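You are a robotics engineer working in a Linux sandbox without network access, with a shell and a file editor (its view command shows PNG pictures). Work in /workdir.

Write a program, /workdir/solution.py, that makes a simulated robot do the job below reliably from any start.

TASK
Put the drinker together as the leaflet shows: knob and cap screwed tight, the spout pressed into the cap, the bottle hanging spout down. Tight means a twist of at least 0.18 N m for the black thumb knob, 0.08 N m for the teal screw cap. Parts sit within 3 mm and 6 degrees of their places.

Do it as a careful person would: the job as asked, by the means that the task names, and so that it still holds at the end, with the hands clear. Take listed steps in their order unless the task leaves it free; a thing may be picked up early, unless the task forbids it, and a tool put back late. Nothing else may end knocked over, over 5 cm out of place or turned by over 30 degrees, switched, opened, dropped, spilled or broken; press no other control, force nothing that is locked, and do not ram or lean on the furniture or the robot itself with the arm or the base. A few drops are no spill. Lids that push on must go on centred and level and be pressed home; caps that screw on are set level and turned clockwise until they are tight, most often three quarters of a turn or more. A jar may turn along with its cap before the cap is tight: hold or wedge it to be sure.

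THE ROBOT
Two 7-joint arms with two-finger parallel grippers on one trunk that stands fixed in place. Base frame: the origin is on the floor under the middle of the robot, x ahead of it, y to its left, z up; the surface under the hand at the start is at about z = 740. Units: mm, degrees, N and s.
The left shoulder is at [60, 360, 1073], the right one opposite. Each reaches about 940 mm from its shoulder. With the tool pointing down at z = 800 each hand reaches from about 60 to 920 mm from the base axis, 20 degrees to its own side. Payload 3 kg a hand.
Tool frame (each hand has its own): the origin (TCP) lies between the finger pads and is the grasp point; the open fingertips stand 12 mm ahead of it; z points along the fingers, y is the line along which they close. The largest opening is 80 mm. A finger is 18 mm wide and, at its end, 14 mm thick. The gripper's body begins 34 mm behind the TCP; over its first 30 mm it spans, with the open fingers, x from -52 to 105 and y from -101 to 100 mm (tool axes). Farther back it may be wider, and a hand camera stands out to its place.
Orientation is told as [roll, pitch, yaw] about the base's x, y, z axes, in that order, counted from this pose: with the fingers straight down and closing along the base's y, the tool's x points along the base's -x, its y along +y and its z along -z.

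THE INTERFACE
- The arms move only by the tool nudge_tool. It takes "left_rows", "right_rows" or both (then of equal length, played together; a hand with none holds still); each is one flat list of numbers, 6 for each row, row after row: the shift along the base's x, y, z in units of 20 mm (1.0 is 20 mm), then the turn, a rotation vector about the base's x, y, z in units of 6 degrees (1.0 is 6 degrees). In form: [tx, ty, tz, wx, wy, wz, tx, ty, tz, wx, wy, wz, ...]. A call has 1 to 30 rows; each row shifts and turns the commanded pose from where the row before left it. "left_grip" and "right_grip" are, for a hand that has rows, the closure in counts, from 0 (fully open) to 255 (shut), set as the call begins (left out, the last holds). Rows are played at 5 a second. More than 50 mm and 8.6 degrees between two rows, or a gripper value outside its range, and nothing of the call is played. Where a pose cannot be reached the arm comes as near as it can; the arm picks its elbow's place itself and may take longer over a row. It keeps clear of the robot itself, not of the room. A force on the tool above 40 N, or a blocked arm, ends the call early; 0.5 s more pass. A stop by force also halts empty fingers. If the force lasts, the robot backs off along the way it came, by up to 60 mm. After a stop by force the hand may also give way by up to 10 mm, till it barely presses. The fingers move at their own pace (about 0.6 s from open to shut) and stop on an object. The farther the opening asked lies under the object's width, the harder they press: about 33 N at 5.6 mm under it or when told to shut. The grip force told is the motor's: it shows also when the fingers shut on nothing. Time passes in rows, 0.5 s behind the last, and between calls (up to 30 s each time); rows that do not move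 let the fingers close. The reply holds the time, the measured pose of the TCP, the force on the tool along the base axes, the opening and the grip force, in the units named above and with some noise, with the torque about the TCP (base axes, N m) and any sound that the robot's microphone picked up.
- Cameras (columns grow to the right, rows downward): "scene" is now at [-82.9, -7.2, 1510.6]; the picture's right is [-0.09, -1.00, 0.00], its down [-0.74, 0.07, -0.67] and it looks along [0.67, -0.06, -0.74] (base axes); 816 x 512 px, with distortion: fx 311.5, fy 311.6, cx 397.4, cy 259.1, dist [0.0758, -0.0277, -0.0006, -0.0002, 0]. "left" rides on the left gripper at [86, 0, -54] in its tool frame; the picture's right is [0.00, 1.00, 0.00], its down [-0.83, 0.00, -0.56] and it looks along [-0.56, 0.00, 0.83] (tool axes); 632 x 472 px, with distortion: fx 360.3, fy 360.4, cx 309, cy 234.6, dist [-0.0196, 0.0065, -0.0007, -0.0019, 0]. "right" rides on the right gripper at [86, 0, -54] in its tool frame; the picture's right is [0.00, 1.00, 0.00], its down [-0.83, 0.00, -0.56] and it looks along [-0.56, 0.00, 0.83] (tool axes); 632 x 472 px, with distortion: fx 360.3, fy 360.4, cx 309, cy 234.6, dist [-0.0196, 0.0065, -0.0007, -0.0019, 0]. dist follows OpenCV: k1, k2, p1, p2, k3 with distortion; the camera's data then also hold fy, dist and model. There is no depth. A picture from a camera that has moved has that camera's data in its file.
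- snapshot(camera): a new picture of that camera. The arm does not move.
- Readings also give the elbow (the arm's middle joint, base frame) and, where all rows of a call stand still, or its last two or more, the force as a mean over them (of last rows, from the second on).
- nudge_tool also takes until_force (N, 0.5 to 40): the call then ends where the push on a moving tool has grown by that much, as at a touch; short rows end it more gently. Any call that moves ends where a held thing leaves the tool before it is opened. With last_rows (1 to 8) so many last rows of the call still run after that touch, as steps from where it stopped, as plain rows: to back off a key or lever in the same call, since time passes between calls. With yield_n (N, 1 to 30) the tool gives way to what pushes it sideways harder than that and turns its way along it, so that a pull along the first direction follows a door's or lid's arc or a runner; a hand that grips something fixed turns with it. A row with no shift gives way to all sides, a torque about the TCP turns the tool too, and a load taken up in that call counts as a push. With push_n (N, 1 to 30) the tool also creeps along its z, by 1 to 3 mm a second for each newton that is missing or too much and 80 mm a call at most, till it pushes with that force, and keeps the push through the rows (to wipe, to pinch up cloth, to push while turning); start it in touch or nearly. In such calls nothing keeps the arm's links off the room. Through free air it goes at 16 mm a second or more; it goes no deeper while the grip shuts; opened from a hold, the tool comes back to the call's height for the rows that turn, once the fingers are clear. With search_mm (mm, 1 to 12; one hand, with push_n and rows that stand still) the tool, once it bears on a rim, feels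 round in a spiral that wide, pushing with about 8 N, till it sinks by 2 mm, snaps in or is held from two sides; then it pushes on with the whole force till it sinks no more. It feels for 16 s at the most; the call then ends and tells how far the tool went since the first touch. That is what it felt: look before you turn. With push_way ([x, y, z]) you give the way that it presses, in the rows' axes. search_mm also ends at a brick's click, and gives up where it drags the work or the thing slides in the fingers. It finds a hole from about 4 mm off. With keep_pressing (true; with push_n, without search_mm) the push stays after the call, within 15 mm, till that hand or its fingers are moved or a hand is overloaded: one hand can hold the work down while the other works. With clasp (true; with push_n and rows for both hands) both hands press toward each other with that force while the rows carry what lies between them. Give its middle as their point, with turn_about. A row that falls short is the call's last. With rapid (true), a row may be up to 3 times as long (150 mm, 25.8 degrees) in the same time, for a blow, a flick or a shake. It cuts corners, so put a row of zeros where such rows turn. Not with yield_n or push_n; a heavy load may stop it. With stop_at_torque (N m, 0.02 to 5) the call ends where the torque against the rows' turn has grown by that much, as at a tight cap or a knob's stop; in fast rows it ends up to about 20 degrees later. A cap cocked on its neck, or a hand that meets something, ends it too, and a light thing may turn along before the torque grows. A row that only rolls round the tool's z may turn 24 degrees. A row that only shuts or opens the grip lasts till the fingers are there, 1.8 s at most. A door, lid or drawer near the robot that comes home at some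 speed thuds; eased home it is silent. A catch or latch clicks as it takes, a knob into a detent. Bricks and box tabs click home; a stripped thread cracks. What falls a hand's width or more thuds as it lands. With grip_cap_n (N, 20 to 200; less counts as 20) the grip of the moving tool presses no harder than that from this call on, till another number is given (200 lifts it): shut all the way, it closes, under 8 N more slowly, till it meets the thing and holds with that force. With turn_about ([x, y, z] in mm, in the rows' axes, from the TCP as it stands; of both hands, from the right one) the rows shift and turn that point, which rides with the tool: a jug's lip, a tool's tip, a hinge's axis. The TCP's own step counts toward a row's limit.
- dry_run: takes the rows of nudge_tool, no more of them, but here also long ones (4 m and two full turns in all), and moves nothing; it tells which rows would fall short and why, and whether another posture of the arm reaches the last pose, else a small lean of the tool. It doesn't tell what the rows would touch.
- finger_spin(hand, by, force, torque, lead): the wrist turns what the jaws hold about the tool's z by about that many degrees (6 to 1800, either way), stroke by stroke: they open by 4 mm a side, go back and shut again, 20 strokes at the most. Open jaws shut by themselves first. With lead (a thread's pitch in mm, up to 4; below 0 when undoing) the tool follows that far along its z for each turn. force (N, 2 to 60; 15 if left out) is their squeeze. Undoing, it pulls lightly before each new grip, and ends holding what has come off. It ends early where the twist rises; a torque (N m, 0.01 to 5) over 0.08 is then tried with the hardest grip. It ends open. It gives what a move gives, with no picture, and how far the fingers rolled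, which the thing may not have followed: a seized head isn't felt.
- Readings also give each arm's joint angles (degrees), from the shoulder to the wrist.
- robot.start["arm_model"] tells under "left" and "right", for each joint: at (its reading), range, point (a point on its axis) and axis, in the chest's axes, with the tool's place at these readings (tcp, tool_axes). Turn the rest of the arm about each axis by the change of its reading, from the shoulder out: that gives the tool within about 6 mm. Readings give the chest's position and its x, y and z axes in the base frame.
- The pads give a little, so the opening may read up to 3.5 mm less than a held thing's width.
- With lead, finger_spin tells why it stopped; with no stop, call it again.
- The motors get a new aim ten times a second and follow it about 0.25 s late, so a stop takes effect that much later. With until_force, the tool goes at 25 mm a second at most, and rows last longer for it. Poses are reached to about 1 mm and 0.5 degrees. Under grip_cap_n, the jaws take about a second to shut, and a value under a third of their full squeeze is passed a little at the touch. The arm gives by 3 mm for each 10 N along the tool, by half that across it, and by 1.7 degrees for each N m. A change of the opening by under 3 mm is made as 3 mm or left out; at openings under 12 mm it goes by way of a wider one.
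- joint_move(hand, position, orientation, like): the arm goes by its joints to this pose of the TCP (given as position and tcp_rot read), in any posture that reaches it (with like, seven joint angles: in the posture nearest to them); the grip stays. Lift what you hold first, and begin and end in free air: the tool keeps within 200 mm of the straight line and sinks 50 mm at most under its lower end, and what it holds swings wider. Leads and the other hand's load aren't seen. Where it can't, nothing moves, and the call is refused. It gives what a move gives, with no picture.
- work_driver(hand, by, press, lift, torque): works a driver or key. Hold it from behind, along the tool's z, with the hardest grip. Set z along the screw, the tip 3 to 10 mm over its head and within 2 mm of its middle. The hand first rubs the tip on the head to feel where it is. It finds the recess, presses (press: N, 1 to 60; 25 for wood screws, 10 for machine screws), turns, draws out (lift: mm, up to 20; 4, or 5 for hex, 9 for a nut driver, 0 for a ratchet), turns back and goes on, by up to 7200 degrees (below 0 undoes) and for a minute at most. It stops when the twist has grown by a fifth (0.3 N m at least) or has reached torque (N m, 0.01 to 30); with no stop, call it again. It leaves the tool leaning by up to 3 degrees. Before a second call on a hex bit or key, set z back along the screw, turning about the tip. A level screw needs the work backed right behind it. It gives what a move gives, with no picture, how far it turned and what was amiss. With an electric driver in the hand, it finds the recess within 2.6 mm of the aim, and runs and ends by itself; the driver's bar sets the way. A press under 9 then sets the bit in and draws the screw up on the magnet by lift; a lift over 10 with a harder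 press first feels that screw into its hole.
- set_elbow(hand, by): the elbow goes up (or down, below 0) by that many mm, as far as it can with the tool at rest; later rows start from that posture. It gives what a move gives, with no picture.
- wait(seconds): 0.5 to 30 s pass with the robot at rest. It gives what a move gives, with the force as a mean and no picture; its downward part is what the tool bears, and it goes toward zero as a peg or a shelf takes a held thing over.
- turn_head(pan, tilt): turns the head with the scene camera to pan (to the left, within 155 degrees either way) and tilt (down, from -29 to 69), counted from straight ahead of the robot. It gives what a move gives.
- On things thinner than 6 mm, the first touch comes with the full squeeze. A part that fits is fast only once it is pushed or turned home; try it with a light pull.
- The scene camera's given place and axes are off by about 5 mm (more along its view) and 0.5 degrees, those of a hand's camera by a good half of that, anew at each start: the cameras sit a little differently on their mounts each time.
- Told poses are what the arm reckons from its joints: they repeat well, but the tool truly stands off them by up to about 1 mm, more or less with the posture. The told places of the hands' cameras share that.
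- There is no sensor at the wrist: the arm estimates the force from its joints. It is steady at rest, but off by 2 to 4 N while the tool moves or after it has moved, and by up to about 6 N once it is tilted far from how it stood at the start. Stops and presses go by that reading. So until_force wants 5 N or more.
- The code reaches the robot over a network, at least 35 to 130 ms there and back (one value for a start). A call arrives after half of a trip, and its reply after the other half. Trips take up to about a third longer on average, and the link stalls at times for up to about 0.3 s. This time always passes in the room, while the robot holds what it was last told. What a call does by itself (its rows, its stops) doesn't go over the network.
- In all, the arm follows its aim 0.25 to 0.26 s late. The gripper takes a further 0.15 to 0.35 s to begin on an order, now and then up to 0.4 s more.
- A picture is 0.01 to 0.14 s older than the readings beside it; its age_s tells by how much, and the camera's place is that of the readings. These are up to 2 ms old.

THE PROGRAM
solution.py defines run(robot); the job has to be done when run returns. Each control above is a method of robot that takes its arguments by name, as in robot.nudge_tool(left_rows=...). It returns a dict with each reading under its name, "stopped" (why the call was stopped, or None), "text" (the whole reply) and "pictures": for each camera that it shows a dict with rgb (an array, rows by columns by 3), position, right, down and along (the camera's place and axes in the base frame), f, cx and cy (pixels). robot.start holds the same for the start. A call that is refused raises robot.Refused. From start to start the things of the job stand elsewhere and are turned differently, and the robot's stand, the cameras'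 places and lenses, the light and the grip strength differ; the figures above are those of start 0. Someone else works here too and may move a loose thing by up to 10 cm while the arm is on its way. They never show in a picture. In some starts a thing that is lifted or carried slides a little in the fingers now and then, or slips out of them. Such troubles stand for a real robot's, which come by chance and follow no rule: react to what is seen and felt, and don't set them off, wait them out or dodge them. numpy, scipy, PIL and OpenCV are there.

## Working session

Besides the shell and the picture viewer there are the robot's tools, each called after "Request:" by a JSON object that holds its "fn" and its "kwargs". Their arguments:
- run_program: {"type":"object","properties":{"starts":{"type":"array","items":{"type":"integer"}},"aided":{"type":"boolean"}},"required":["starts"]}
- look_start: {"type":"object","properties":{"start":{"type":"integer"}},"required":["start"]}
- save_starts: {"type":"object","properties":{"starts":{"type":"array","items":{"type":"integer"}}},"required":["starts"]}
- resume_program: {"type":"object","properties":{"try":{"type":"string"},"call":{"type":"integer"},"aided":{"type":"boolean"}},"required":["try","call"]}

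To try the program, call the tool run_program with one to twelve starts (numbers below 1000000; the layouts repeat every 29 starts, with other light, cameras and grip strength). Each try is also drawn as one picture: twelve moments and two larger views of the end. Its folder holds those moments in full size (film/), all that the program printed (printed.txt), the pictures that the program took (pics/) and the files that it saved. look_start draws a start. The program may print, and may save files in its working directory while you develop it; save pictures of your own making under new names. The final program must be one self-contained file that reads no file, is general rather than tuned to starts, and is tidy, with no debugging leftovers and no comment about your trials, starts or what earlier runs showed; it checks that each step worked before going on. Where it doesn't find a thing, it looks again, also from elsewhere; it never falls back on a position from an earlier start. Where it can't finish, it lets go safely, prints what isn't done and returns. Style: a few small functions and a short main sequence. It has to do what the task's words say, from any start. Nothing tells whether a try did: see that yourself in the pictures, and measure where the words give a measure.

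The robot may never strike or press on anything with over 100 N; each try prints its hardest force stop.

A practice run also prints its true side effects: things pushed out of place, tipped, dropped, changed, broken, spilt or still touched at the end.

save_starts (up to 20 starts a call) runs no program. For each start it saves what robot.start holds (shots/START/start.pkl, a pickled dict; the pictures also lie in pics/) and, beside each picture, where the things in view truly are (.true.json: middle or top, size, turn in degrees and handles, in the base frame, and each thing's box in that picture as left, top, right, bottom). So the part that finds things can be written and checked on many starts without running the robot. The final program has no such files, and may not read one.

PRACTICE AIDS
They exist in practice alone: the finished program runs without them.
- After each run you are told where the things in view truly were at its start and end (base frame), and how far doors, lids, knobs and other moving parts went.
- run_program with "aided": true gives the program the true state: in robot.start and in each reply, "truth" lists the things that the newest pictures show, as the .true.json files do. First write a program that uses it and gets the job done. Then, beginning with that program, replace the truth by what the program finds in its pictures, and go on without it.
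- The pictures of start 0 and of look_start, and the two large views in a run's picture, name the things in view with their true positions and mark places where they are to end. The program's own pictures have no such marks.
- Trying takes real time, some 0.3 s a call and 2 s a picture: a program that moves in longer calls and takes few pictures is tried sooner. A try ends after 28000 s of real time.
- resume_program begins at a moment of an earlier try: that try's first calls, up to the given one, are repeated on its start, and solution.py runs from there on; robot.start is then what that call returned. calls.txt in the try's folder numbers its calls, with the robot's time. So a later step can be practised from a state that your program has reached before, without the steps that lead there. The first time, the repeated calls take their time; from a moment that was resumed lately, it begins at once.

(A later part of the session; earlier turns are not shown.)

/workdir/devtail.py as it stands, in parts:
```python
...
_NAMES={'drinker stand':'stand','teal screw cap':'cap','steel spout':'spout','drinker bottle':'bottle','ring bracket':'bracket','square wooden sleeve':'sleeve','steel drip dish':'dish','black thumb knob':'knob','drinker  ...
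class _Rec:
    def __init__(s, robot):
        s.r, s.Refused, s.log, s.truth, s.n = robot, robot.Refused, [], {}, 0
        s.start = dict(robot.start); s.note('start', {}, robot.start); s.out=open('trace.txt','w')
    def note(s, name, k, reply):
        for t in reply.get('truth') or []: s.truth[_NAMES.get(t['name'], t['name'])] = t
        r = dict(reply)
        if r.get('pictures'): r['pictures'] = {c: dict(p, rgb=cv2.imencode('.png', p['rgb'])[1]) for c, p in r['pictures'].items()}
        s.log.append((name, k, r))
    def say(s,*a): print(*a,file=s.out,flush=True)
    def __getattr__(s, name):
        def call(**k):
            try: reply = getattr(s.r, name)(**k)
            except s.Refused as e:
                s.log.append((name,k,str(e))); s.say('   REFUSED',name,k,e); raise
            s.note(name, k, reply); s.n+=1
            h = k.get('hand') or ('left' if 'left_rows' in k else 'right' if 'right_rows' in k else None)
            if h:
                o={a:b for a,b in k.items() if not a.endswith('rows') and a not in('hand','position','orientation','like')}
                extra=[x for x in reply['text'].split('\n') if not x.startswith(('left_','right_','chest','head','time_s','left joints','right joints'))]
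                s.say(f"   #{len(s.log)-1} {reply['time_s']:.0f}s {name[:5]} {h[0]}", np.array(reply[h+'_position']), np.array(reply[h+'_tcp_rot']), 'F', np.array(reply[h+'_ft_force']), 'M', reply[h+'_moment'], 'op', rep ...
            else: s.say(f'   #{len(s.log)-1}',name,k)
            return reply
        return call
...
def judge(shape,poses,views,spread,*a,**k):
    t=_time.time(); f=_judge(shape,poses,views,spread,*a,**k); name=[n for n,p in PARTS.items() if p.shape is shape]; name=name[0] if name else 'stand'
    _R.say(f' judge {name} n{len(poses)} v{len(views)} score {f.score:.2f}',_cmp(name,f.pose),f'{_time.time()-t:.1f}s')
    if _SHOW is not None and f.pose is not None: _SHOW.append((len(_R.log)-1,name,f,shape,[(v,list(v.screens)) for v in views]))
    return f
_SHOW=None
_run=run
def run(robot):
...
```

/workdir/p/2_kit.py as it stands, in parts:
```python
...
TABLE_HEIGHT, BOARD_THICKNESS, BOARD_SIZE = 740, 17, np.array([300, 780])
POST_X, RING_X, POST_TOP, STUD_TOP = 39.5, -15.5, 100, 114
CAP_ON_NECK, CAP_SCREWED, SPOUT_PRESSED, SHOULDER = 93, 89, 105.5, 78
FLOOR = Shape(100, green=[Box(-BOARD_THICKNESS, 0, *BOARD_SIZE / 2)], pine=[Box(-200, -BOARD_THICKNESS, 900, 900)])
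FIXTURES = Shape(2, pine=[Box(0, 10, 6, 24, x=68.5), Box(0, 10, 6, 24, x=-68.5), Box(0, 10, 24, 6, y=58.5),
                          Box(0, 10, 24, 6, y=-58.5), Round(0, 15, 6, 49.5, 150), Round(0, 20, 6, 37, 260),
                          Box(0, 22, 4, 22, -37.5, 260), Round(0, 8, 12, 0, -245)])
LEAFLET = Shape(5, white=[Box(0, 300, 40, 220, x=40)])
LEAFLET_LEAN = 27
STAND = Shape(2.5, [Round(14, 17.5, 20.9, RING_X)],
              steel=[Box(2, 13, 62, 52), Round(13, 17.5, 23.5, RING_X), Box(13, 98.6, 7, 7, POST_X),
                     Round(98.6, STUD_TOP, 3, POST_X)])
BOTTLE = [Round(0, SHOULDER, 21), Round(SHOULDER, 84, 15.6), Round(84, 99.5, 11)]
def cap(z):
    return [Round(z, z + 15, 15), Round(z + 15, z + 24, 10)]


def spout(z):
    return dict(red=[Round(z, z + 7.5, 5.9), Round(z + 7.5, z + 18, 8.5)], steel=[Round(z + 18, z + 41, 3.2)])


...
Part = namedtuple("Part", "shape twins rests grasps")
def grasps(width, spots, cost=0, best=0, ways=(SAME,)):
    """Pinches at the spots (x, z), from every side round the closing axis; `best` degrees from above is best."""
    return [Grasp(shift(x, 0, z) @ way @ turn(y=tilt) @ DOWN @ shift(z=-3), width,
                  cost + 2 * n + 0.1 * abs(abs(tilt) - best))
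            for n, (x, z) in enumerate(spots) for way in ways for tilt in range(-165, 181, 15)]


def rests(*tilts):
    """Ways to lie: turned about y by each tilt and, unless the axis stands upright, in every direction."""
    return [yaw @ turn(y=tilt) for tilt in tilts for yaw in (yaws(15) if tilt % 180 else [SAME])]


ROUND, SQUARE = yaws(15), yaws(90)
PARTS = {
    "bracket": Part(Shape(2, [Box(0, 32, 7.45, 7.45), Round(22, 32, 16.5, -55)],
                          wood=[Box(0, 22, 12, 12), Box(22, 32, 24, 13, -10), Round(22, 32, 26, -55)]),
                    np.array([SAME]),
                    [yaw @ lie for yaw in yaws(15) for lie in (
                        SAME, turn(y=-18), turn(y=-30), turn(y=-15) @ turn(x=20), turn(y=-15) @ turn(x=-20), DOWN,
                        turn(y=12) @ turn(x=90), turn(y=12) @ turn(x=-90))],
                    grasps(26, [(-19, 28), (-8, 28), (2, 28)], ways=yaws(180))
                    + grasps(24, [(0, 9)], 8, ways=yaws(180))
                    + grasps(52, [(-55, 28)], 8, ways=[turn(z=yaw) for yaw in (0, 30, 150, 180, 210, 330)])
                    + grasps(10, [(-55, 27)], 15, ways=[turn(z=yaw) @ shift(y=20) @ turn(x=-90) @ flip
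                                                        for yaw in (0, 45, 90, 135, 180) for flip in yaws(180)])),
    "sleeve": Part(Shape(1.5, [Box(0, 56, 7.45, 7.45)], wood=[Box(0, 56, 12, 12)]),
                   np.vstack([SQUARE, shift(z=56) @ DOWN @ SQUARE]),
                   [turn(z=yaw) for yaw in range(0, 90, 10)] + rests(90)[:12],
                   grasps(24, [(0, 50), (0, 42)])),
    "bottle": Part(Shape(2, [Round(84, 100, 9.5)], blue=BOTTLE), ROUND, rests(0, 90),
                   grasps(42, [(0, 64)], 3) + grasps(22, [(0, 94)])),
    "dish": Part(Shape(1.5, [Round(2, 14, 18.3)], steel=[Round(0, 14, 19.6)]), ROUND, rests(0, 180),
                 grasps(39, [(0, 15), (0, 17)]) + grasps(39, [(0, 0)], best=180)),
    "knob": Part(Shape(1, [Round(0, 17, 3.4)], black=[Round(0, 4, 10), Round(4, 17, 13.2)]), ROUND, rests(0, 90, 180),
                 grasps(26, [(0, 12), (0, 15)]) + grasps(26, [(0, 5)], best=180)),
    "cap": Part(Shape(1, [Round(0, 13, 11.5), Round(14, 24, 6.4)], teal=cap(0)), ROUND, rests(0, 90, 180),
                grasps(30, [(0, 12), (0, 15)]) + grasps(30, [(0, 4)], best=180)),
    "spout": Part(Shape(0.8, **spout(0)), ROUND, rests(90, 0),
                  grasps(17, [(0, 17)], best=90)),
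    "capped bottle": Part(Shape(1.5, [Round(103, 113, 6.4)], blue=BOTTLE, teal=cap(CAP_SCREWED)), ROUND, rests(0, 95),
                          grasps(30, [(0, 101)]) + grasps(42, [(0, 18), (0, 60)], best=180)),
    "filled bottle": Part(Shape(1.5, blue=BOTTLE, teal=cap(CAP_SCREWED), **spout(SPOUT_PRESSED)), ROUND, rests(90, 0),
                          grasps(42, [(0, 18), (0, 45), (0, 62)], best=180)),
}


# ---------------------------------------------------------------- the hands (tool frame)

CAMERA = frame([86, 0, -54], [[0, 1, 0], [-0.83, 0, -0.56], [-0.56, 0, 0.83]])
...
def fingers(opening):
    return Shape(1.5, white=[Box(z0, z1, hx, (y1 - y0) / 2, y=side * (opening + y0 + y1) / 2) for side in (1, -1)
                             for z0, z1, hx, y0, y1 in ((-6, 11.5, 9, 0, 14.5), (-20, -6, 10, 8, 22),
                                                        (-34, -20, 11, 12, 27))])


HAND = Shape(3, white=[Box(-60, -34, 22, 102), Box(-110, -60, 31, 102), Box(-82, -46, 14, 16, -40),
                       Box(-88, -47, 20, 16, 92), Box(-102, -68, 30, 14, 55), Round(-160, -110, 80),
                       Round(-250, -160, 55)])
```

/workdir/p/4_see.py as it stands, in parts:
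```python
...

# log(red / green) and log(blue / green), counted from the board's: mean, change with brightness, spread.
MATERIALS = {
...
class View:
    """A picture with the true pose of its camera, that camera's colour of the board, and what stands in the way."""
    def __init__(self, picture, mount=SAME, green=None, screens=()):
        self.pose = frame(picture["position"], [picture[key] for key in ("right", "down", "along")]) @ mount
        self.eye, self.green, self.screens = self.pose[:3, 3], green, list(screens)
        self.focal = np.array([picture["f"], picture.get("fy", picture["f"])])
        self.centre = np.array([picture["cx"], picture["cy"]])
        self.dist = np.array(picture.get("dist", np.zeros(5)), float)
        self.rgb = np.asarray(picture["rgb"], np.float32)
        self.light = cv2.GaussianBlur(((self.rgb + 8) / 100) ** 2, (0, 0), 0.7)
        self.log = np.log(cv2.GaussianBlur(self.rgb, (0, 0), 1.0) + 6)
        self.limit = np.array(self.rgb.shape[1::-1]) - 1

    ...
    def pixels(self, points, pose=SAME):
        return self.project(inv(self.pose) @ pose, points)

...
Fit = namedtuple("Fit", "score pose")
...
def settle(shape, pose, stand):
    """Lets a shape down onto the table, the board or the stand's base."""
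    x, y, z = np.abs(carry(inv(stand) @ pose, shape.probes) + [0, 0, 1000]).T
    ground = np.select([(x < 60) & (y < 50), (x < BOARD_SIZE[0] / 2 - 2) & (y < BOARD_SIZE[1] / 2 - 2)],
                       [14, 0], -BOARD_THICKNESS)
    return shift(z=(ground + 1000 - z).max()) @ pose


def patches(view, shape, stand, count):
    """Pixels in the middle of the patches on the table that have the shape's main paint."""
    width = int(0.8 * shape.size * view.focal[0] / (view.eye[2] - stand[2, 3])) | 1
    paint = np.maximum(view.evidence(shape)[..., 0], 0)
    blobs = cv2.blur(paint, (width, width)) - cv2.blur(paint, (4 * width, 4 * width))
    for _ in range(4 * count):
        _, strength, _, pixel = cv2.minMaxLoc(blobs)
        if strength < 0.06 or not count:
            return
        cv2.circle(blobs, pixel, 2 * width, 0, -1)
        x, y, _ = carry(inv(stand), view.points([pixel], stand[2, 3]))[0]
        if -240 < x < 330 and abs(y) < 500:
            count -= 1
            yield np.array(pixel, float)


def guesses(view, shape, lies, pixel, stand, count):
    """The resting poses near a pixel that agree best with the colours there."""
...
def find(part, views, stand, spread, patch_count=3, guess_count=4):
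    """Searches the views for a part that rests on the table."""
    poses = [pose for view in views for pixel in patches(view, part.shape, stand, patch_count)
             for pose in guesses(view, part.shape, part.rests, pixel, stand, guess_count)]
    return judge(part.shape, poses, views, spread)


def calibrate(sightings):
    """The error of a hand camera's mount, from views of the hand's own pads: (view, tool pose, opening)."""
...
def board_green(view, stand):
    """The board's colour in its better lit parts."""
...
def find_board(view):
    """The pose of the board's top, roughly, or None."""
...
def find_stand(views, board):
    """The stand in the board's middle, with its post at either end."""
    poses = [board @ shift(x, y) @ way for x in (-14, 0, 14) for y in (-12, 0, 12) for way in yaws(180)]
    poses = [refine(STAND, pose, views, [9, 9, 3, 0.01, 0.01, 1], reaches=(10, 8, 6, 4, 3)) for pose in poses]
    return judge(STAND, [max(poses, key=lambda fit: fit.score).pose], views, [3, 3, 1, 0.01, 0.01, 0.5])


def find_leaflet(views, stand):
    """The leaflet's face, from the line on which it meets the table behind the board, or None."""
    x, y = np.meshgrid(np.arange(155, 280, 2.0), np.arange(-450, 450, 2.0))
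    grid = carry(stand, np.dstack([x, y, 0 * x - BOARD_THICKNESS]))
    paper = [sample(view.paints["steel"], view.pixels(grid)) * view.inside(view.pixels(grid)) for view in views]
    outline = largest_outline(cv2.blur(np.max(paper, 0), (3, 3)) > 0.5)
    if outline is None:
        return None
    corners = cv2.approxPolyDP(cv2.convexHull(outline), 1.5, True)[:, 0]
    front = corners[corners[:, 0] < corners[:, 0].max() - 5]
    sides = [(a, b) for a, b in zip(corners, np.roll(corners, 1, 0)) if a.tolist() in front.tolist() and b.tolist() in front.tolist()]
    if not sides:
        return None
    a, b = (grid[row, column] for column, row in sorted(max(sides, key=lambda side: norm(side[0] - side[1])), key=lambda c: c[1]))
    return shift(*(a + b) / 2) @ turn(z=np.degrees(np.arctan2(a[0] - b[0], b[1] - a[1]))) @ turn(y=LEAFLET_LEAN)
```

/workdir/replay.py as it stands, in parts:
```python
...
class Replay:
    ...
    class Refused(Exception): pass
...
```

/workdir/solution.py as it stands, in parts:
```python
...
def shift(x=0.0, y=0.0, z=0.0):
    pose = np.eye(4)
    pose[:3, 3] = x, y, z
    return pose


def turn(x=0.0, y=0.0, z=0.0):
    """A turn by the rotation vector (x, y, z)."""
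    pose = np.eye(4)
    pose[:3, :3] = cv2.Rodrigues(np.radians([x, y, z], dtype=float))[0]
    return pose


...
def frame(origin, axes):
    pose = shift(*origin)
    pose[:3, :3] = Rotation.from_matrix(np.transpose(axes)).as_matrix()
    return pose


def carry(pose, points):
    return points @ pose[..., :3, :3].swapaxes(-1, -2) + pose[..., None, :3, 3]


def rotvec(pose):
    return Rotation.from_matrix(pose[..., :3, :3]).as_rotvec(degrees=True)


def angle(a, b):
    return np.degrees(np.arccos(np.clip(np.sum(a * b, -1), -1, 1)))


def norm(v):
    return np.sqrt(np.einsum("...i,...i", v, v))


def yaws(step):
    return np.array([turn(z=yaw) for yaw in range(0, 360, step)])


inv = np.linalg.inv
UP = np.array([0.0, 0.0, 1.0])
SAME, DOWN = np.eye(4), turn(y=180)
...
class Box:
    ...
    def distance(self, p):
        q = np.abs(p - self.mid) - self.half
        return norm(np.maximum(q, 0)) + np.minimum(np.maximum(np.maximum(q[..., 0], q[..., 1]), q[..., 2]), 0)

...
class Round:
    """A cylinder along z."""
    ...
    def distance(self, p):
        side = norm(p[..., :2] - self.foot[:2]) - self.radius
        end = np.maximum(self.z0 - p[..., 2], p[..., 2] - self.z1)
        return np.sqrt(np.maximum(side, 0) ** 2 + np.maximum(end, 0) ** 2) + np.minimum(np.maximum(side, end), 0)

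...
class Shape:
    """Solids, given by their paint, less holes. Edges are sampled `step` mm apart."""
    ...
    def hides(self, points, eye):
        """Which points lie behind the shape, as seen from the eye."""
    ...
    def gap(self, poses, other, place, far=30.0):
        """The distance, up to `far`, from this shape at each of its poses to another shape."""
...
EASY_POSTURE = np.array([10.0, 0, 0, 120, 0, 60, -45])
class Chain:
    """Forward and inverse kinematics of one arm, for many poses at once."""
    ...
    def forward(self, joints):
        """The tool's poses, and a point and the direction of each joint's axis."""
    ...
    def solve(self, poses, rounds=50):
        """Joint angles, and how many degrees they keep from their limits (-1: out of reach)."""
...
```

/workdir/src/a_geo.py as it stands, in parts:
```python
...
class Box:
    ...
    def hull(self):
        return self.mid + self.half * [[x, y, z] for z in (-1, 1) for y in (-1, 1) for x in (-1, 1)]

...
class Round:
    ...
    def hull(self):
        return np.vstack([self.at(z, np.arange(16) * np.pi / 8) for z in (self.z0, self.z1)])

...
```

```bash
cd /workdir; python3 - <<'E'
s=open('p/2_kit.py').read()
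a=s.index('def rests(*tilts)'); b=s.index('# ---------------------------------------------------------------- the hands')
s=s[:a]+'''def rests(*tilts):
    """Ways to lie, the usual one first: turned about y by each tilt, and in every direction unless upright."""
    return [yaw @ turn(y=tilt) for tilt in tilts for yaw in (yaws(15) if tilt % 180 else [SAME])]


ROUND, SQUARE = yaws(15), yaws(90)
PARTS = {
    "bracket": Part(Shape(2, [Box(0, 32, 7.45, 7.45), Round(22, 32, 16.5, -55)],
                          wood=[Box(0, 22, 12, 12), Box(22, 32, 24, 13, -10), Round(22, 32, 26, -55)]),
                    np.array([SAME]),
                    [yaw @ lie for yaw in yaws(15) for lie in (
                        turn(y=-18), SAME, turn(y=-30), turn(y=-15) @ turn(x=20), turn(y=-15) @ turn(x=-20), DOWN,
                        turn(y=12) @ turn(x=90), turn(y=12) @ turn(x=-90))],
                    grasps(26, [(-17, 28), (-8, 28), (2, 28)], ways=yaws(180))
                    + grasps(24, [(0, 9)], 8, ways=yaws(180))
                    + grasps(52, [(-55, 28)], 8, ways=[turn(z=yaw) for yaw in (0, 30, 150, 180, 210, 330)])
                    + grasps(10, [(-55, 27)], 15, ways=[turn(z=yaw) @ shift(y=20) @ turn(x=-90) @ flip
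                                                        for yaw in (0, 45, 90, 135, 180) for flip in yaws(180)])),
    "sleeve": Part(Shape(1.5, [Box(0, 56, 7.45, 7.45)], wood=[Box(0, 56, 12, 12)]),
                   np.vstack([SQUARE, shift(z=56) @ DOWN @ SQUARE]),
                   [turn(z=yaw) for yaw in range(0, 90, 10)] + rests(90)[:12],
                   grasps(24, [(0, 47), (0, 52)])),
    "bottle": Part(Shape(2, [Round(84, 100, 9.5)], blue=BOTTLE), ROUND, rests(0, 90),
                   grasps(42, [(0, 68), (0, 50)], 3) + grasps(22, [(0, 94)])),
    "dish": Part(Shape(1.5, [Round(2, 14, 18.3)], steel=[Round(0, 14, 19.6)]), ROUND, rests(0, 180),
                 grasps(39, [(0, 15), (0, 17)]) + grasps(39, [(0, 2), (0, -1)], 3, best=180)),
    "knob": Part(Shape(1, [Round(0, 17, 3.4)], black=[Round(0, 4, 10), Round(4, 17, 13.2)]), ROUND, rests(0, 90, 180),
                 grasps(26, [(0, 12), (0, 15)]) + grasps(26, [(0, 5)], 3, best=180)),
    "cap": Part(Shape(1, [Round(0, 13, 11.5), Round(14, 24, 6.4)], teal=cap(0)), ROUND, rests(0, 90, 180),
                grasps(30, [(0, 12), (0, 15)]) + grasps(30, [(0, 4)], 3, best=180)),
    "spout": Part(Shape(0.8, **spout(0)), ROUND, rests(90, 0), grasps(17, [(0, 17)], best=90)),
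    "capped bottle": Part(Shape(1.5, [Round(103, 113, 6.4)], blue=BOTTLE, teal=cap(CAP_SCREWED)), ROUND, rests(0, 90),
                          grasps(30, [(0, 100)]) + grasps(42, [(0, 30), (0, 60)], 3, best=180)),
    "filled bottle": Part(Shape(1.5, blue=BOTTLE, teal=cap(CAP_SCREWED), **spout(SPOUT_PRESSED)), ROUND, rests(90, 0),
                          grasps(42, [(0, 30), (0, 15), (0, 60)], best=180)),
}
SHAPES = dict(floor=FLOOR, fixtures=FIXTURES, stand=STAND, leaflet=LEAFLET,
              **{name: part.shape for name, part in PARTS.items()})


'''+s[b:]
open('p/2_kit.py','w').write(s)

s=open('p/4_see.py').read()
s=s.replace('''        self.focal = np.array([picture["f"], picture.get("fy", picture["f"])])
        self.centre = np.array([picture["cx"], picture["cy"]])
''','''        self.focal = np.array([picture["f"], picture.get("fy", picture["f"])]) * FOCAL_GAIN
        self.centre = np.array([picture["cx"], picture["cy"]]) + CENTRE_SHIFT
''')
s=s.replace('''# log(red / green) and''','''FOCAL_GAIN, CENTRE_SHIFT = 0.993, (0.0, -1.1)
# log(red / green) and''')
s=s.replace("if -240 < x < 330 and abs(y) < 500:","if -180 < x < 300 and abs(y) < 480:")
a=s.index('    corners = cv2.approxPolyDP(')
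s=s[:a]+'''    corners = cv2.approxPolyDP(cv2.convexHull(outline), 1.5, True)[:, 0]
    corners = grid[corners[:, 1], corners[:, 0]]
    sides = [(a, b) for a, b in zip(corners, np.roll(corners, 1, 0)) if b[1] > a[1] + 60 or a[1] > b[1] + 60]
    back = corners[:, 0].max() - 10
    sides = [sorted(side, key=lambda end: end[1]) for side in sides if max(side[0][0], side[1][0]) < back]
    if not sides:
        return None
    a, b = max(sides, key=lambda side: norm(side[0] - side[1]))
    return shift(*(a + b) / 2) @ turn(z=np.degrees(np.arctan2(a[0] - b[0], b[1] - a[1]))) @ turn(y=LEAFLET_LEAN)
'''
open('p/4_see.py','w').write(s)
E
cat > p/5_robot.py <<'E'


# ---------------------------------------------------------------- the arms

STILL = [[0.0] * 6]
CEILING = Shape(100, air=[Box(0, 130, 400, 600)])
Choice = namedtuple("Choice", "cost pose")
NO_CHOICE = Choice(np.inf, None)


def viewing(target, distance, yaw=0, pitch=0):
    """The tool pose whose camera looks at the target."""
    return shift(*target) @ turn(z=yaw) @ turn(y=pitch) @ DOWN @ shift(*-distance * CAMERA[:3, 2] - CAMERA[:3, 3])


def backed(pose, by):
    """A tool pose drawn back from its work: upward, or along the tool where that lies about level."""
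    return shift(z=by) @ pose if pose[2, 2] < -0.3 else pose @ shift(z=-by)


class Arm:
    def __init__(self, cell, side):
        self.cell, self.side, self.sign = cell, side, 1 if side == "left" else -1
        start = cell.readings
        self.chain = Chain(start["arm_model"][side], frame(start["chest position"], start["chest axes"]))
        self.mount, self.green = SAME, None
        self.aim, self.load, self.grasp = self.pose, None, None

    def read(self, name):
        return self.cell.readings[f"{self.side}_{name}"]

    @property
    def other(self):
        return self.cell.arms[self.sign > 0]

    @property
    def pose(self):
        axes = Rotation.from_euler("xyz", self.read("tcp_rot"), degrees=True).as_matrix().T
        return frame(self.read("position"), axes) @ DOWN

    @property
    def load_pose(self):
        return self.pose @ inv(self.grasp.pose)

    def bodies(self, opening=None):
        """Hand, fingers and load in the tool's frame; given an opening, the empty hand so far open."""
        load = [(SHAPES[self.load], inv(self.grasp.pose))] if self.load and opening is None else []
        return [(HAND, SAME), (fingers(round(opening or self.read("opening"))), SAME)] + load

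    def obstacles(self, without=(), together=False):
        other = [(shape, self.other.pose @ pose) for shape, pose in self.other.bodies()] if together else []
        return self.cell.obstacles(without) + other

    def gaps(self, poses, joints, bodies, obstacles):
        """How far the bodies and the forearm keep from each obstacle: obstacles by poses."""
        tools, points, _ = self.chain.forward(joints)
        spine = np.concatenate([np.linspace(points[:, 3], points[:, 5], 6, axis=1), points[:, 6:]], 1)
        spine = spine + (poses - tools)[:, None, :3, 3]
        return np.array([np.min([shape.gap(poses @ local, other, place) for shape, local in bodies]
                                + [other.distance(carry(inv(place), spine)).min(1) - 70], 0)
                         for other, place in obstacles])

    def choose(self, poses, opening, obstacles, costs=0.0, limit=np.inf):
        """The pose that is best reached and has most room, on its way in too."""
        crossing = -self.sign * poses[:, 1, 3]
        costs = costs + 0.02 * np.maximum(crossing, 0)
        usable = (costs < limit) & (crossing < 260)
        if not usable.any():
            return NO_CHOICE
        poses, best = poses[usable], Choice(limit, None)
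        joints, room = self.chain.solve(poses)
        costs = (costs[usable] + 0.3 * np.maximum(25 - room, 0) + 0.01 * np.abs(joints[:, 6] - EASY_POSTURE[6])
                 + np.where(room < 3, np.inf, 0))
        soft = np.array([shape is not FLOOR for shape, _ in obstacles])
        for n in np.argsort(costs):
            if costs[n] >= best.cost - 0.3:
                break
            for backs in (0,), (0, 10, 24, 45, 75, 120):
                way = np.array([backed(poses[n], by) for by in backs])
                gaps = self.gaps(way, np.tile(joints[n], (len(way), 1)), self.bodies(opening), obstacles).min(1)
                cost = costs[n] + np.sum(np.maximum(8 - gaps[soft], 0) ** 2) / 4
                if gaps.min() < 0.9 or cost >= best.cost:
                    break
            else:
                best = Choice(cost, poses[n])
        return best if best.pose is not None else NO_CHOICE

    def order(self, control, **arguments):
        """Calls one of the robot's controls; returns why it was stopped, if so."""
        try:
            self.cell.readings = getattr(self.cell.robot, control)(**arguments)
        except self.cell.robot.Refused as refusal:
            raise Trouble(f"{control} was refused: {refusal}") from refusal
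        for arm in self.cell.arms:
            if arm.load and arm.read("opening") < 0.6 * arm.grasp.width:
                name, arm.load, arm.aim, self.aim = arm.load, None, arm.pose, self.pose
                raise Trouble(f"the {name} slipped out of the fingers")
        return self.cell.readings["stopped"]

    def play(self, rows, **options):
        """Plays rows of (shift in mm, turn in degrees); returns why they were stopped, if so."""
        flat = (np.array(rows) / [20, 20, 20, 6, 6, 6]).ravel().tolist()
        return self.order("nudge_tool", **{f"{self.side}_rows": flat}, **options)

    def line(self, goal, step=30, **options):
        """Goes straight to a pose; returns why it stopped short, if so."""
        way = np.r_[(goal - self.aim)[:3, 3], rotvec(goal @ inv(self.aim))]
        count = int(min(30, np.ceil(max(norm(way[:3]) / step, norm(way[3:]) / 8, 1))))
        stopped = self.play([way / count] * count, **options)
        self.aim = self.pose if stopped else goal
        return stopped

    def jump(self, goal):
        """Goes to a pose by the joints, which is the more exact way."""
        near = norm((goal - self.aim)[:3, 3]) < 30 and norm(rotvec(goal @ inv(self.aim))) < 20
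        joints = self.read("joint angles") if near else self.chain.solve(goal[None])[0][0].tolist()
        euler = Rotation.from_matrix((goal @ DOWN)[:3, :3]).as_euler("xyz", degrees=True)
        stopped = self.order("joint_move", hand=self.side, position=goal[:3, 3].tolist(), orientation=euler.tolist(),
                             like=joints)
        self.aim = self.pose if stopped else goal
        if stopped:
            raise Trouble(f"the {self.side} arm was stopped on its way: {stopped}")

    def travel(self, goal, together=False):
        """Rises, crosses over the things on the table and comes down to a pose. The other arm makes room first."""
        if not together:
            self.other.park()
        obstacles = self.obstacles(together=together) + [(CEILING, self.cell.stand)]
        for height in self.cell.stand[2, 3] + np.arange(155, 450, 35):
            start, end = (shift(z=max(0, height - pose[2, 3])) @ pose for pose in (self.aim, goal))
            joints, room = self.chain.solve(np.array([start, end]))
            rises = start[2, 3] > self.aim[2, 3] + 1
            path = np.linspace(joints[0] if rises else self.read("joint angles"), joints[1], 14)
            if room[1] >= 0 and self.gaps(self.chain.forward(path)[0], path, self.bodies(), obstacles).min() > 8:
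                break
        else:
            raise Trouble(f"the {self.side} arm has no clear way")
        if rises and self.line(start):
            raise Trouble(f"the {self.side} arm was stopped as it rose")
        self.jump(end)
        if end[2, 3] > goal[2, 3]:
            self.jump(goal)

    def park(self):
        x, y, z = self.cell.stand[:3, 3]
        rest = shift(min(x, 520), y / 2 + 400 * self.sign, z + 350) @ DOWN
        if norm((rest - self.aim)[:3, 3]) > 30:
            self.travel(rest, together=True)

    def grip(self, opening):
        self.play(STILL, **{f"{self.side}_grip": int(np.clip(255 * (1 - opening / 80), 0, 255))})

    def look(self):
        picture = self.cell.robot.snapshot(camera=self.side)["pictures"][self.side]
        hands = [(fingers(round(arm.read("opening"))), arm.pose) for arm in self.cell.arms]
        return View(picture, self.mount, self.green, hands)


# ---------------------------------------------------------------- what is where

FOUND = 0.2
AT_REST = [3, 3, 1.5, 4, 4, 10]


class Cell:
    """The robot and what it knows of the things before it."""

    def __init__(self, robot):
        self.robot, self.readings = robot, robot.start
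        self.arms = [Arm(self, side) for side in ("left", "right")]
        self.places = {}
        self.loose = ["bracket", "sleeve", "bottle", "dish", "knob", "cap", "spout"]
        self.set_board(shift(450, 0, TABLE_HEIGHT + BOARD_THICKNESS))

    @property
    def stand(self):
        return self.places["stand"]

    def set_board(self, pose):
        self.places.update(floor=pose, fixtures=pose, stand=pose)

    def obstacles(self, without=()):
        return [(SHAPES[name], pose) for name, pose in self.places.items() if name not in without]

    def screened(self, views, *without):
        """The views, with all known things but the named ones marked as standing in the way."""
        loads = [(SHAPES[arm.load], arm.load_pose) for arm in self.arms if arm.load and arm.load not in without]
        for view in views:
            view.screens[2:] = self.obstacles(("floor", *without)) + loads
        return views


def overview(cell, arm, x, y):
    """Takes an arm's camera high over this place on the board."""
    target = carry(cell.stand, np.array([[x + 80, y, 0]]))[0]
    poses = [viewing(target, distance, 0, pitch) for distance in (480, 430, 380) for pitch in (22, 14, 6)]
    choice = arm.choose(np.array(poses), 80, arm.obstacles(), 2.0 * np.arange(len(poses)))
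    if choice.pose is None:
        raise Trouble(f"the {arm.side} arm cannot get over the board")
    arm.travel(choice.pose, together=abs((choice.pose - arm.other.aim)[1, 3]) > 340)


def look_round(cell):
    """Finds the board with the head's camera."""
    for arm in cell.arms:
        arm.park()
    for head in (None, (0, 45), (25, 45), (-25, 45), (0, 30), (0, 60)):
        if head:
            cell.arms[0].order("turn_head", pan=head[0], tilt=head[1])
        board = find_board(View(cell.robot.snapshot(camera="scene")["pictures"]["scene"]))
        if board is not None:
            return board
    raise Trouble("the board was not found")


def get_bearings(cell, attempt):
    """Measures how the hand cameras sit and see colours, and where the stand and the leaflet are."""
    cell.set_board(look_round(cell))
    views = []
    for arm in cell.arms:
        overview(cell, arm, -30 * attempt, 180 * arm.sign)
        arm.mount, sightings = SAME, []
        for opening in (25, 70):
            arm.grip(opening)
            sightings.append((arm.look(), arm.pose, arm.read("opening")))
        share, arm.mount = calibrate(sightings)
        if share < 0.55:
            raise Trouble(f"the {arm.side} camera does not see its fingers")
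        view = sightings[-1][0]
        view.pose = view.pose @ arm.mount
        view.green = arm.green = board_green(view, cell.stand)
        views.append(view)
    score, stand = find_stand(views, cell.stand)
    if score < FOUND:
        raise Trouble("the stand was not found")
    cell.set_board(stand)
    leaflet = find_leaflet(views, stand)
    if leaflet is not None:
        cell.places["leaflet"] = leaflet
    find_loose_parts(cell, views)
    cell.set_board(judge(STAND, [stand], close_views(cell, "stand"), [3, 3, 3, 0.01, 0.01, 1]).pose)


def find_loose_parts(cell, views):
    """Looks for each loose part where it was, and else all over the table."""
    for name in cell.loose:
        if name not in [arm.load for arm in cell.arms]:
            before, fit = cell.places.pop(name, None), Fit(0, None)
            if before is not None:
                fit = Fit(judge(SHAPES[name], [before], cell.screened(views), AT_REST).score, before)
            if fit.score < 1.5 * FOUND:
                fit = find(PARTS[name], cell.screened(views), cell.stand, AT_REST)
            if fit.score > 0.7 * FOUND:
                cell.places[name] = fit.pose


def survey(cell, attempt):
    """Looks over the whole table from two places, other ones at each attempt."""
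    free, views = [arm for arm in cell.arms if not arm.load], []
    x, y = [(0, 180), (-70, 60), (50, 300), (50, 60), (-70, 300)][attempt % 5]
    for arm, y in zip(free * 2, (y, y if len(free) > 1 else y - 220)):
        overview(cell, arm, x, y * arm.sign)
        views.append(arm.look())
    find_loose_parts(cell, views)


def close_views(cell, name):
    """Two near views of a thing, from different sides and as little hidden as can be."""
    shape, pose = SHAPES[name], cell.places[name]
    middle, points = shape.middle(pose), carry(pose, shape.hull[::3])
    angles = [(yaw, pitch) for yaw in range(0, 360, 30) for pitch in (-10, 5, 20)]
    poses = np.array([viewing(middle, 210 + 0.5 * shape.size, yaw, pitch) for yaw, pitch in angles])
    eyes = (poses @ CAMERA)[:, :3, 3]
    hidden = [np.any([other.hides(carry(inv(place), points), carry(inv(place), eye[None])[0])
                      for other, place in cell.obstacles(["floor", name])], 0).mean() for eye in eyes]
    costs, views = 60 * np.array(hidden) + 0.1 * np.abs(np.array(angles)[:, 1] - 5), []
    arm = max((arm for arm in cell.arms if not arm.load), key=lambda arm: arm.sign * middle[1])
    for _ in range(2):
        choice = arm.choose(poses, arm.read("opening"), arm.obstacles(), costs)
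        if choice.pose is None:
            raise Trouble(f"the {name} is out of reach")
        arm.travel(choice.pose)
        views.append(arm.look())
        apart = angle(*((eye - middle) / norm(eye - middle)[..., None] for eye in (eyes, views[-1].eye)))
        costs = costs + 0.6 * np.maximum(45 - apart, 0)
    return cell.screened(views, name)


def locate(cell, name):
    """Measures where a loose part lies. If it is not where it was, the table is searched for it."""
    part = PARTS[name]
    for attempt in range(6):
        survey(cell, attempt)
        if name in cell.places:
            views, before = close_views(cell, name), cell.places.pop(name)
            poses = [before] + [pose for view in views for pose in guesses(
                view, part.shape, part.rests, view.pixels(part.shape.middle(before)[None])[0], cell.stand, 5)]
            score, pose = judge(part.shape, poses, views, AT_REST)
            if score > FOUND:
                cell.places[name] = levelled(part.shape, pose)
                return
    raise Trouble(f"the {name} was not found")


def levelled(shape, pose):
    """The pose with its axis plumb, if it nearly is."""
    axis = pose[:3, 2] * np.sign(pose[2, 2])
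    if angle(axis, UP) > 4:
        return pose
    middle = shift(*shape.middle(pose))
    return middle @ turn(*np.degrees(np.cross(axis, UP))) @ inv(middle) @ pose
E
cat > p/6_job.py <<'E'


# ---------------------------------------------------------------- taking and setting down

PLAY, HOVER = 10, 30
IN_HAND = [2.5, 0.3, 2.5, 0.5, 5, 0.7]
Plan = namedtuple("Plan", "cost arm grasp pose")


def axial(name, way=-1):
    """The grasps of a part with the tool along its axis, from its top or (1) from its foot."""
    return [grasp for grasp in PARTS[name].grasps if way * grasp.pose[2, 2] > 0.99]


def holds(name, poses, grasp):
    """The tool poses that hold a part so at these poses, without those that come from the side or from below."""
    tools = (np.reshape(poses, (-1, 1, 4, 4)) @ PARTS[name].twins @ grasp.pose).reshape(-1, 4, 4)
    return tools[tools[:, 2, 2] < -0.3]


def plan(cell, name, goals, grasps=None, arms=None):
    """The best arm and grasp to take a part and, if there are goals, to set it at one of them."""
    best = Plan(np.inf, None, None, None)
    for grasp in sorted(grasps or PARTS[name].grasps, key=lambda grasp: grasp.cost):
        takes, opening = holds(name, cell.places[name], grasp), grasp.width + PLAY
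        puts = None if goals is None else holds(name, goals, grasp)
        if (not len(takes) or goals is not None and not len(puts)
                or fingers(grasp.width + 3).gap(grasp.pose[None], SHAPES[name], SAME)[0] < 0.5):
            continue
        for arm in arms or [arm for arm in cell.arms if not arm.load]:
            cost, pose = arm.choose(takes, opening, arm.obstacles(), grasp.cost, best.cost)
            if pose is not None and goals is not None:
                cost = arm.choose(puts, opening, arm.obstacles([name]), cost, best.cost).cost
            if cost < best.cost:
                best = Plan(cost, arm, grasp, pose)
    return best


def inspect(arm, view):
    """Measures how the load sits in the fingers."""
    pad, inside = arm.pose @ shift(z=3), shift(z=-3) @ inv(arm.grasp.pose)
    slides = [SAME, shift(z=4), shift(z=-4), shift(z=9), shift(x=5), shift(x=-5), turn(y=12), turn(y=-12)]
    score, pose = judge(SHAPES[arm.load], [pad @ slide @ inside for slide in slides],
                        arm.cell.screened([view], arm.load), IN_HAND, arm.pose)
    if score < 0.5 * FOUND:
        raise Trouble(f"the {arm.load} is not held as it should be")
    arm.grasp = arm.grasp._replace(pose=inv(pose) @ arm.pose)


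def close_in(arm, name, grasp, tool, spread):
    """From a pose drawn back from the tool pose: looks again, goes in and grips."""
    score, pose = judge(SHAPES[name], [tool @ inv(grasp.pose)], arm.cell.screened([arm.look()], name), spread)
    if score < 0.75 * FOUND:
        raise Trouble(f"the {name} is no longer where it was")
    tool = pose @ grasp.pose
    arm.jump(backed(tool, 22))
    if arm.line(tool, step=4, until_force=8):
        raise Trouble(f"the fingers met something on their way to the {name}")
    arm.grip(0)
    if not grasp.width - 4 < arm.read("opening") < grasp.width + 2:
        raise Trouble(f"the fingers did not close on the {name} as they should")
    arm.load, arm.grasp = name, grasp._replace(pose=inv(pose) @ tool)


def take(cell, name, way):
    """Picks a part up as planned; returns the arm that holds it."""
    _, arm, grasp, tool = way
    arm.grip(grasp.width + PLAY)
    arm.travel(backed(tool, HOVER))
    close_in(arm, name, grasp, tool, [2, 2, 0.7, 0.5, 0.5, 3])
    del cell.places[name]
    arm.line(backed(arm.aim, HOVER), step=10)
    inspect(arm, arm.look())
    return arm


def bring(arm, goals, lift):
    """Carries the load to a place above one of the goals; returns that goal."""
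    tool = arm.choose(holds(arm.load, goals, arm.grasp), arm.grasp.width + PLAY, arm.obstacles()).pose
    if tool is None:
        raise Trouble(f"there is no room to set the {arm.load} down")
    arm.travel(backed(tool, lift))
    return tool @ inv(arm.grasp.pose)


def align(arm, goal, base, place, offset, spread):
    """Brings the load to an offset from its goal on the base, by pictures of both; returns the goal as seen."""
    seat = inv(place) @ goal
    for _ in range(3):
        view = arm.look()
        inspect(arm, view)
        score, place = judge(SHAPES[base], [place], arm.cell.screened([view], base), spread)
        if score < 0.5 * FOUND:
            raise Trouble(f"the {base} is no longer where it was")
        miss = inv(arm.load_pose) @ shift(*offset) @ place @ seat
        arm.jump(shift(*offset) @ place @ seat @ arm.grasp.pose)
        if norm(miss[:3, 3]) < 2 and norm(rotvec(miss)) < 3:
            break
    return place @ seat


def advance(arm, goal, way=-UP, slack=2.0):
    """Moves the load along a way until it touches at its goal; on a rim, it feels for the hole."""
    def left():
        return (goal - arm.load_pose)[:3, 3] @ way

    for _ in range(3):
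        arm.line(shift(*(left() + 2) * way) @ arm.aim, step=2.5, until_force=6)
        if left() < slack:
            return
        arm.play(STILL, push_n=10, push_way=way.tolist(), search_mm=4)
        arm.aim = arm.pose
    raise Trouble(f"the {arm.load} does not go into its place")


def let_go(arm):
    arm.cell.places[arm.load], arm.load = arm.load_pose, None
    arm.grip(arm.grasp.width + PLAY)
    arm.line(backed(arm.aim, HOVER), step=10)


def free_places(cell, name):
    """Poses in which a part can rest in its usual way, at a roomy place that both arms reach."""
    spots = carry(cell.stand, np.stack(np.meshgrid(range(-110, 91, 20), range(-260, 261, 20), 10), -1).reshape(-1, 3))
    room = np.min([shape.distance(carry(inv(pose), spots)) for shape, pose in cell.obstacles(["floor", name])], 0)
    x, y, _ = spots[np.argmax(np.minimum(room, 75) - 0.12 * norm(spots[:, :2] - [520, 0]))]
    shape, lie = SHAPES[name], PARTS[name].rests[0]
    return np.array([settle(shape, shift(x, y) @ yaw @ shift(*-shape.middle(lie)) @ lie, cell.stand)
                     for yaw in (yaws(45) if lie[2, 2] < 0.99 else [SAME])])


def set_down(arm):
    goal = bring(arm, free_places(arm.cell, arm.load), HOVER)
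    inspect(arm, arm.look())
    arm.jump(shift(z=12) @ goal @ arm.grasp.pose)
    arm.line(shift(z=-3) @ goal @ arm.grasp.pose, step=2, until_force=5)
    let_go(arm)


def hold_out(arm):
    """Holds the load out level toward the other arm, above a free part of the board."""
    x, y, z = arm.cell.stand[:3, 3]
    spot = shift(min(x - 30, 580), y - np.copysign(150, y) + 60 * arm.sign, z + 265)
    poses = spot @ turn(x=90 * arm.sign) @ ROUND
    tool = arm.choose(poses, 80, arm.obstacles(), 8 * np.abs(poses[:, 2, 1])).pose
    if tool is None:
        raise Trouble(f"the {arm.load} cannot be held out")
    arm.travel(tool)
    inspect(arm, arm.look())


def meet(giver, grasps):
    """The other hand takes hold of the giver's load too."""
    hold_out(giver)
    name, taker, best = giver.load, giver.other, Plan(np.inf, None, None, None)
    for grasp in sorted(grasps, key=lambda grasp: grasp.cost):
        tools = giver.load_pose @ PARTS[name].twins @ grasp.pose
        costs = grasp.cost + 10 * np.abs(tools[:, :3, 1] @ giver.pose[:3, 1]) + np.where(tools[:, 2, 2] < -0.3, np.inf, 0)
        cost, tool = taker.choose(tools, grasp.width + PLAY, taker.obstacles(together=True), costs, best.cost)
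        if cost < best.cost:
            best = Plan(cost, taker, grasp, tool)
    if best.pose is None:
        raise Trouble(f"the other hand cannot take the {name}")
    taker.grip(best.grasp.width + 2 * PLAY)
    taker.travel(backed(best.pose, 130), together=True)
    taker.jump(backed(best.pose, 50))
    close_in(taker, name, best.grasp, best.pose, [2, 2, 2, 1, 1, 1])
    return taker


def withdraw(arm):
    """Opens a hand whose load the other one holds, and draws it back."""
    arm.load = None
    arm.grip(arm.grasp.width + 2 * PLAY)
    arm.line(backed(arm.aim, 110))


def rearrange(cell, name):
    """Moves a part to a roomy place and sets it the usual way up, through the other hand if it lies upside down."""
    way = plan(cell, name, free_places(cell, name))
    if way.arm:
        return set_down(take(cell, name, way))
    way = plan(cell, name, None)
    if not way.arm:
        raise Trouble(f"there is no way to take the {name}")
    taker = meet(take(cell, name, way), [grasp for grasp in PARTS[name].grasps if grasp.pose[2, 2] < -0.8])
    withdraw(way.arm)
    return set_down(taker)


def fetch(cell, name, goal, grasps=None, arms=None):
    """Takes a part so that it can be set at the goal; returns the arm that holds it."""
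    for _ in range(3):
        locate(cell, name)
        way = plan(cell, name, goal, grasps, arms)
        if way.arm:
            return take(cell, name, way)
        rearrange(cell, name)
    raise Trouble(f"the {name} cannot be taken the right way")


# ---------------------------------------------------------------- the job

FIRM = [2, 2, 1, 0.01, 0.01, 0.7]


def check_seat(arm, name, goal):
    """Looks whether a part that was let go sits at its goal."""
    cell = arm.cell
    score, pose = judge(SHAPES[name], [goal, cell.places[name]], cell.screened([arm.look()], name), [1, 1, 2, 2, 2, 2])
    if score < 0.5 * FOUND or norm(SHAPES[name].middle(pose) - SHAPES[name].middle(goal)) > 3:
        raise Trouble(f"the {name} does not sit in its place")
    cell.places[name] = levelled(SHAPES[name], pose)
    cell.loose.remove(name)


def mount(cell, name, x, z, clear):
    """Sets a part on the stand at (x, z), from above the height `clear`."""
    arm = fetch(cell, name, cell.stand @ shift(x, 0, z))
    goal = bring(arm, cell.stand @ shift(x, 0, z), clear - z + 12)
    goal = align(arm, goal, "stand", cell.stand, (clear - z + 8) * UP, FIRM)
    advance(arm, goal)
    let_go(arm)
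    check_seat(arm, name, goal)
E
cat > exp_run.py <<'E'
def run(robot):
    cell=Cell(robot)
    get_bearings(cell,0)
    mount(cell,'dish',RING_X,14,25)
    mount(cell,'sleeve',POST_X,14,STUD_TOP)
    mount(cell,'bracket',POST_X,70,STUD_TOP)
    seat=cell.stand@shift(POST_X,0,102)
    arm=fetch(cell,'knob',seat,axial('knob'))
    goal=bring(arm,seat,24)
    goal=align(arm,goal,'stand',cell.stand,20*UP,FIRM)
    arm.line(shift(z=-20)@arm.aim,step=1.5,until_force=5)
    robot.say('knob foot',arm.load_pose[:3,3]-cell.stand[:3,3]); arm.look()
E
python3 - <<'E'
s=open('/workdir/devtail.py').read()
s=s.replace("""            try: reply = getattr(s.r, name)(**k)
""","""            try:
                if s.old and len(s.log)<len(s.old):
                    n,_,reply=s.old[len(s.log)]; assert n==name,(len(s.log),n,name)
                    if isinstance(reply,str): raise s.Refused(reply)
                    reply=_dec(reply)
                else: reply = getattr(s.r, name)(**k)
""")
s=s.replace("""        s.start = dict(robot.start); s.note('start', {}, robot.start);""","""        s.old=_pickle.load(open(_RESUME[0]+'/log.pkl','rb'))[:_RESUME[1]+1] if _RESUME and type(robot).__name__!='Replay' else None
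        s.start = _dec(s.old[0][2]) if s.old else dict(robot.start); s.note('start', {}, s.start);""")
s=s.replace("class _Rec:","""def _dec(r):
    r=dict(r)
    if r.get('pictures'): r['pictures']={c:dict(p,rgb=cv2.imdecode(p['rgb'],1)) for c,p in r['pictures'].items()}
    return r
class _Rec:""")
s=s.replace("if r.get('pictures'): r['pictures'] = {c: dict(p, rgb=cv2.imencode('.png', p['rgb'])[1]) for c, p in r['pictures'].items()}","if r.get('pictures'): r['pictures'] = {c: dict(p, rgb=cv2.imencode('.png', p['rgb'])[1]) for c, p in r['pictures'].items()}")
s=s.replace("name=[n for n,p in PARTS.items() if p.shape is shape]; name=name[0] if name else 'stand'","name=[n for n,p in SHAPES.items() if p is shape][0]")
s=s.replace("_SHOW=None\n_run","""_plan=plan
def plan(cell,name,*a,**k):
    t=_time.time(); w=_plan(cell,name,*a,**k)
    _R.say(f' plan {name}', w.arm and f'{w.arm.side} cost {w.cost:.1f} w{w.grasp.width} at {w.grasp.pose[:3,3]} dir {w.grasp.pose[:3,2]}',f'{_time.time()-t:.1f}s'); return w
_inspect=inspect
def inspect(arm,view):
    g=arm.grasp.pose; _inspect(arm,view); d=inv(arm.grasp.pose)@g
    _R.say(f' in hand {arm.load}: origin {inv(arm.grasp.pose)[:3,3]} change {(inv(arm.grasp.pose)-inv(g))[:3,3]} turn {rotvec(d)}')
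class Trouble(Exception):
    def __init__(s,m): super().__init__(m); _R.say('!! TROUBLE',m)
_SHOW=None
_run""")
open('/workdir/devtail.py','w').write(s)
E
cat > b.sh <<'E'
#!/bin/bash
# b.sh [run call]: dev build
cd /workdir
R=None; [ -n "$1" ] && R="('/workdir/runs/$1',$2)"
(cat p/[1-6]*.py exp_run.py; echo "_RESUME=$R"; cat devtail.py) > solution.py; python3 -m py_compile solution.py
E
chmod +x b.sh; ./b.sh; cat runs/012_start0/calls.txt | head -20
```

```text
1 1.7 s joint_move
2 3.4 s joint_move
3 3.5 s snapshot
4 4.8 s joint_move
5 7.6 s joint_move
6 8.8 s nudge_tool
7 8.9 s snapshot
8 10.5 s nudge_tool
9 10.6 s snapshot
10 14.2 s joint_move
11 17.2 s joint_move
12 19.1 s nudge_tool
13 19.2 s snapshot
14 20.9 s nudge_tool
15 21.0 s snapshot
16 28.4 s joint_move
17 30.3 s joint_move
18 30.4 s snapshot
19 34.4 s joint_move
20 34.5 s snapshot
```

Request:
{"fn": "run_program", "kwargs": {"starts": [0], "aided": true}}

```text
start 0: the program ran to its end; ended at 78 s after 43 calls; force stops 0; side effects: none; picture: runs/013_start0/film.png
truly, at the start (base frame, mm): steel drip dish middle [686.0, 183.0, 764.0], turned -135.0 degrees; square wooden sleeve middle [541.0, 263.0, 785.0], turned 131.0 degrees; ring bracket middle [526.0, 190.0, 773.0], turned 78.0 degrees; drinker bottle middle [448.0, -219.0, 807.0], turned 101.0 degrees; black thumb knob middle [688.0, -54.0, 765.0], turned 35.0 degrees; teal screw cap middle [631.0, -295.0, 769.0], turned 88.0 degrees; steel spout middle [590.0, -360.0, 765.0], turned -142.0 degrees; drinker stand middle [573.0, -40.0, 814.0], turned -90.0 degrees; drinker kit board middle [573.0, -40.0, 759.0], turned -90.0 degrees; drinker leaflet middle [875.0, -82.0, 873.0], turned -96.0 degrees
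truly, at the end (base frame, mm): steel drip dish middle [657.0, 106.0, 764.0], turned 167.0 degrees; square wooden sleeve middle [541.0, 263.0, 785.0], turned 131.0 degrees; ring bracket middle [526.0, 190.0, 773.0], turned 78.0 degrees; drinker bottle middle [448.0, -219.0, 807.0], turned 101.0 degrees; black thumb knob middle [688.0, -54.0, 765.0], turned 35.0 degrees; teal screw cap middle [631.0, -295.0, 769.0], turned 88.0 degrees; steel spout middle [589.0, -359.0, 765.0], turned 128.0 degrees; drinker stand middle [573.0, -40.0, 814.0], turned -90.0 degrees; drinker kit board middle [573.0, -40.0, 759.0], turned -90.0 degrees; drinker leaflet middle [875.0, -82.0, 873.0], turned -96.0 degrees
 = bring(arm, cell.stand @ shift(x, 0, z), clear - z + 12)
  File "solution.py", line 1044, in bring
    arm.travel(backed(tool, lift))
    ~~~~~~~~~~^^^^^^^^^^^^^^^^^^^^
  File "solution.py", line 791, in travel
    self.jump(end)
    ~~~~~~~~~^^^^^
  File "solution.py", line 769, in jump
    stopped = self.order("joint_move", hand=self.side, position=goal[:3, 3].tolist(), orientation=euler.tolist(),
                         like=joints)
  File "solution.py", line 748, in order
    raise Trouble(f"the {name} slipped out of the fingers")
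<run_path>.Trouble: the dish slipped out of the fingers

real 108s cpu 21s
```

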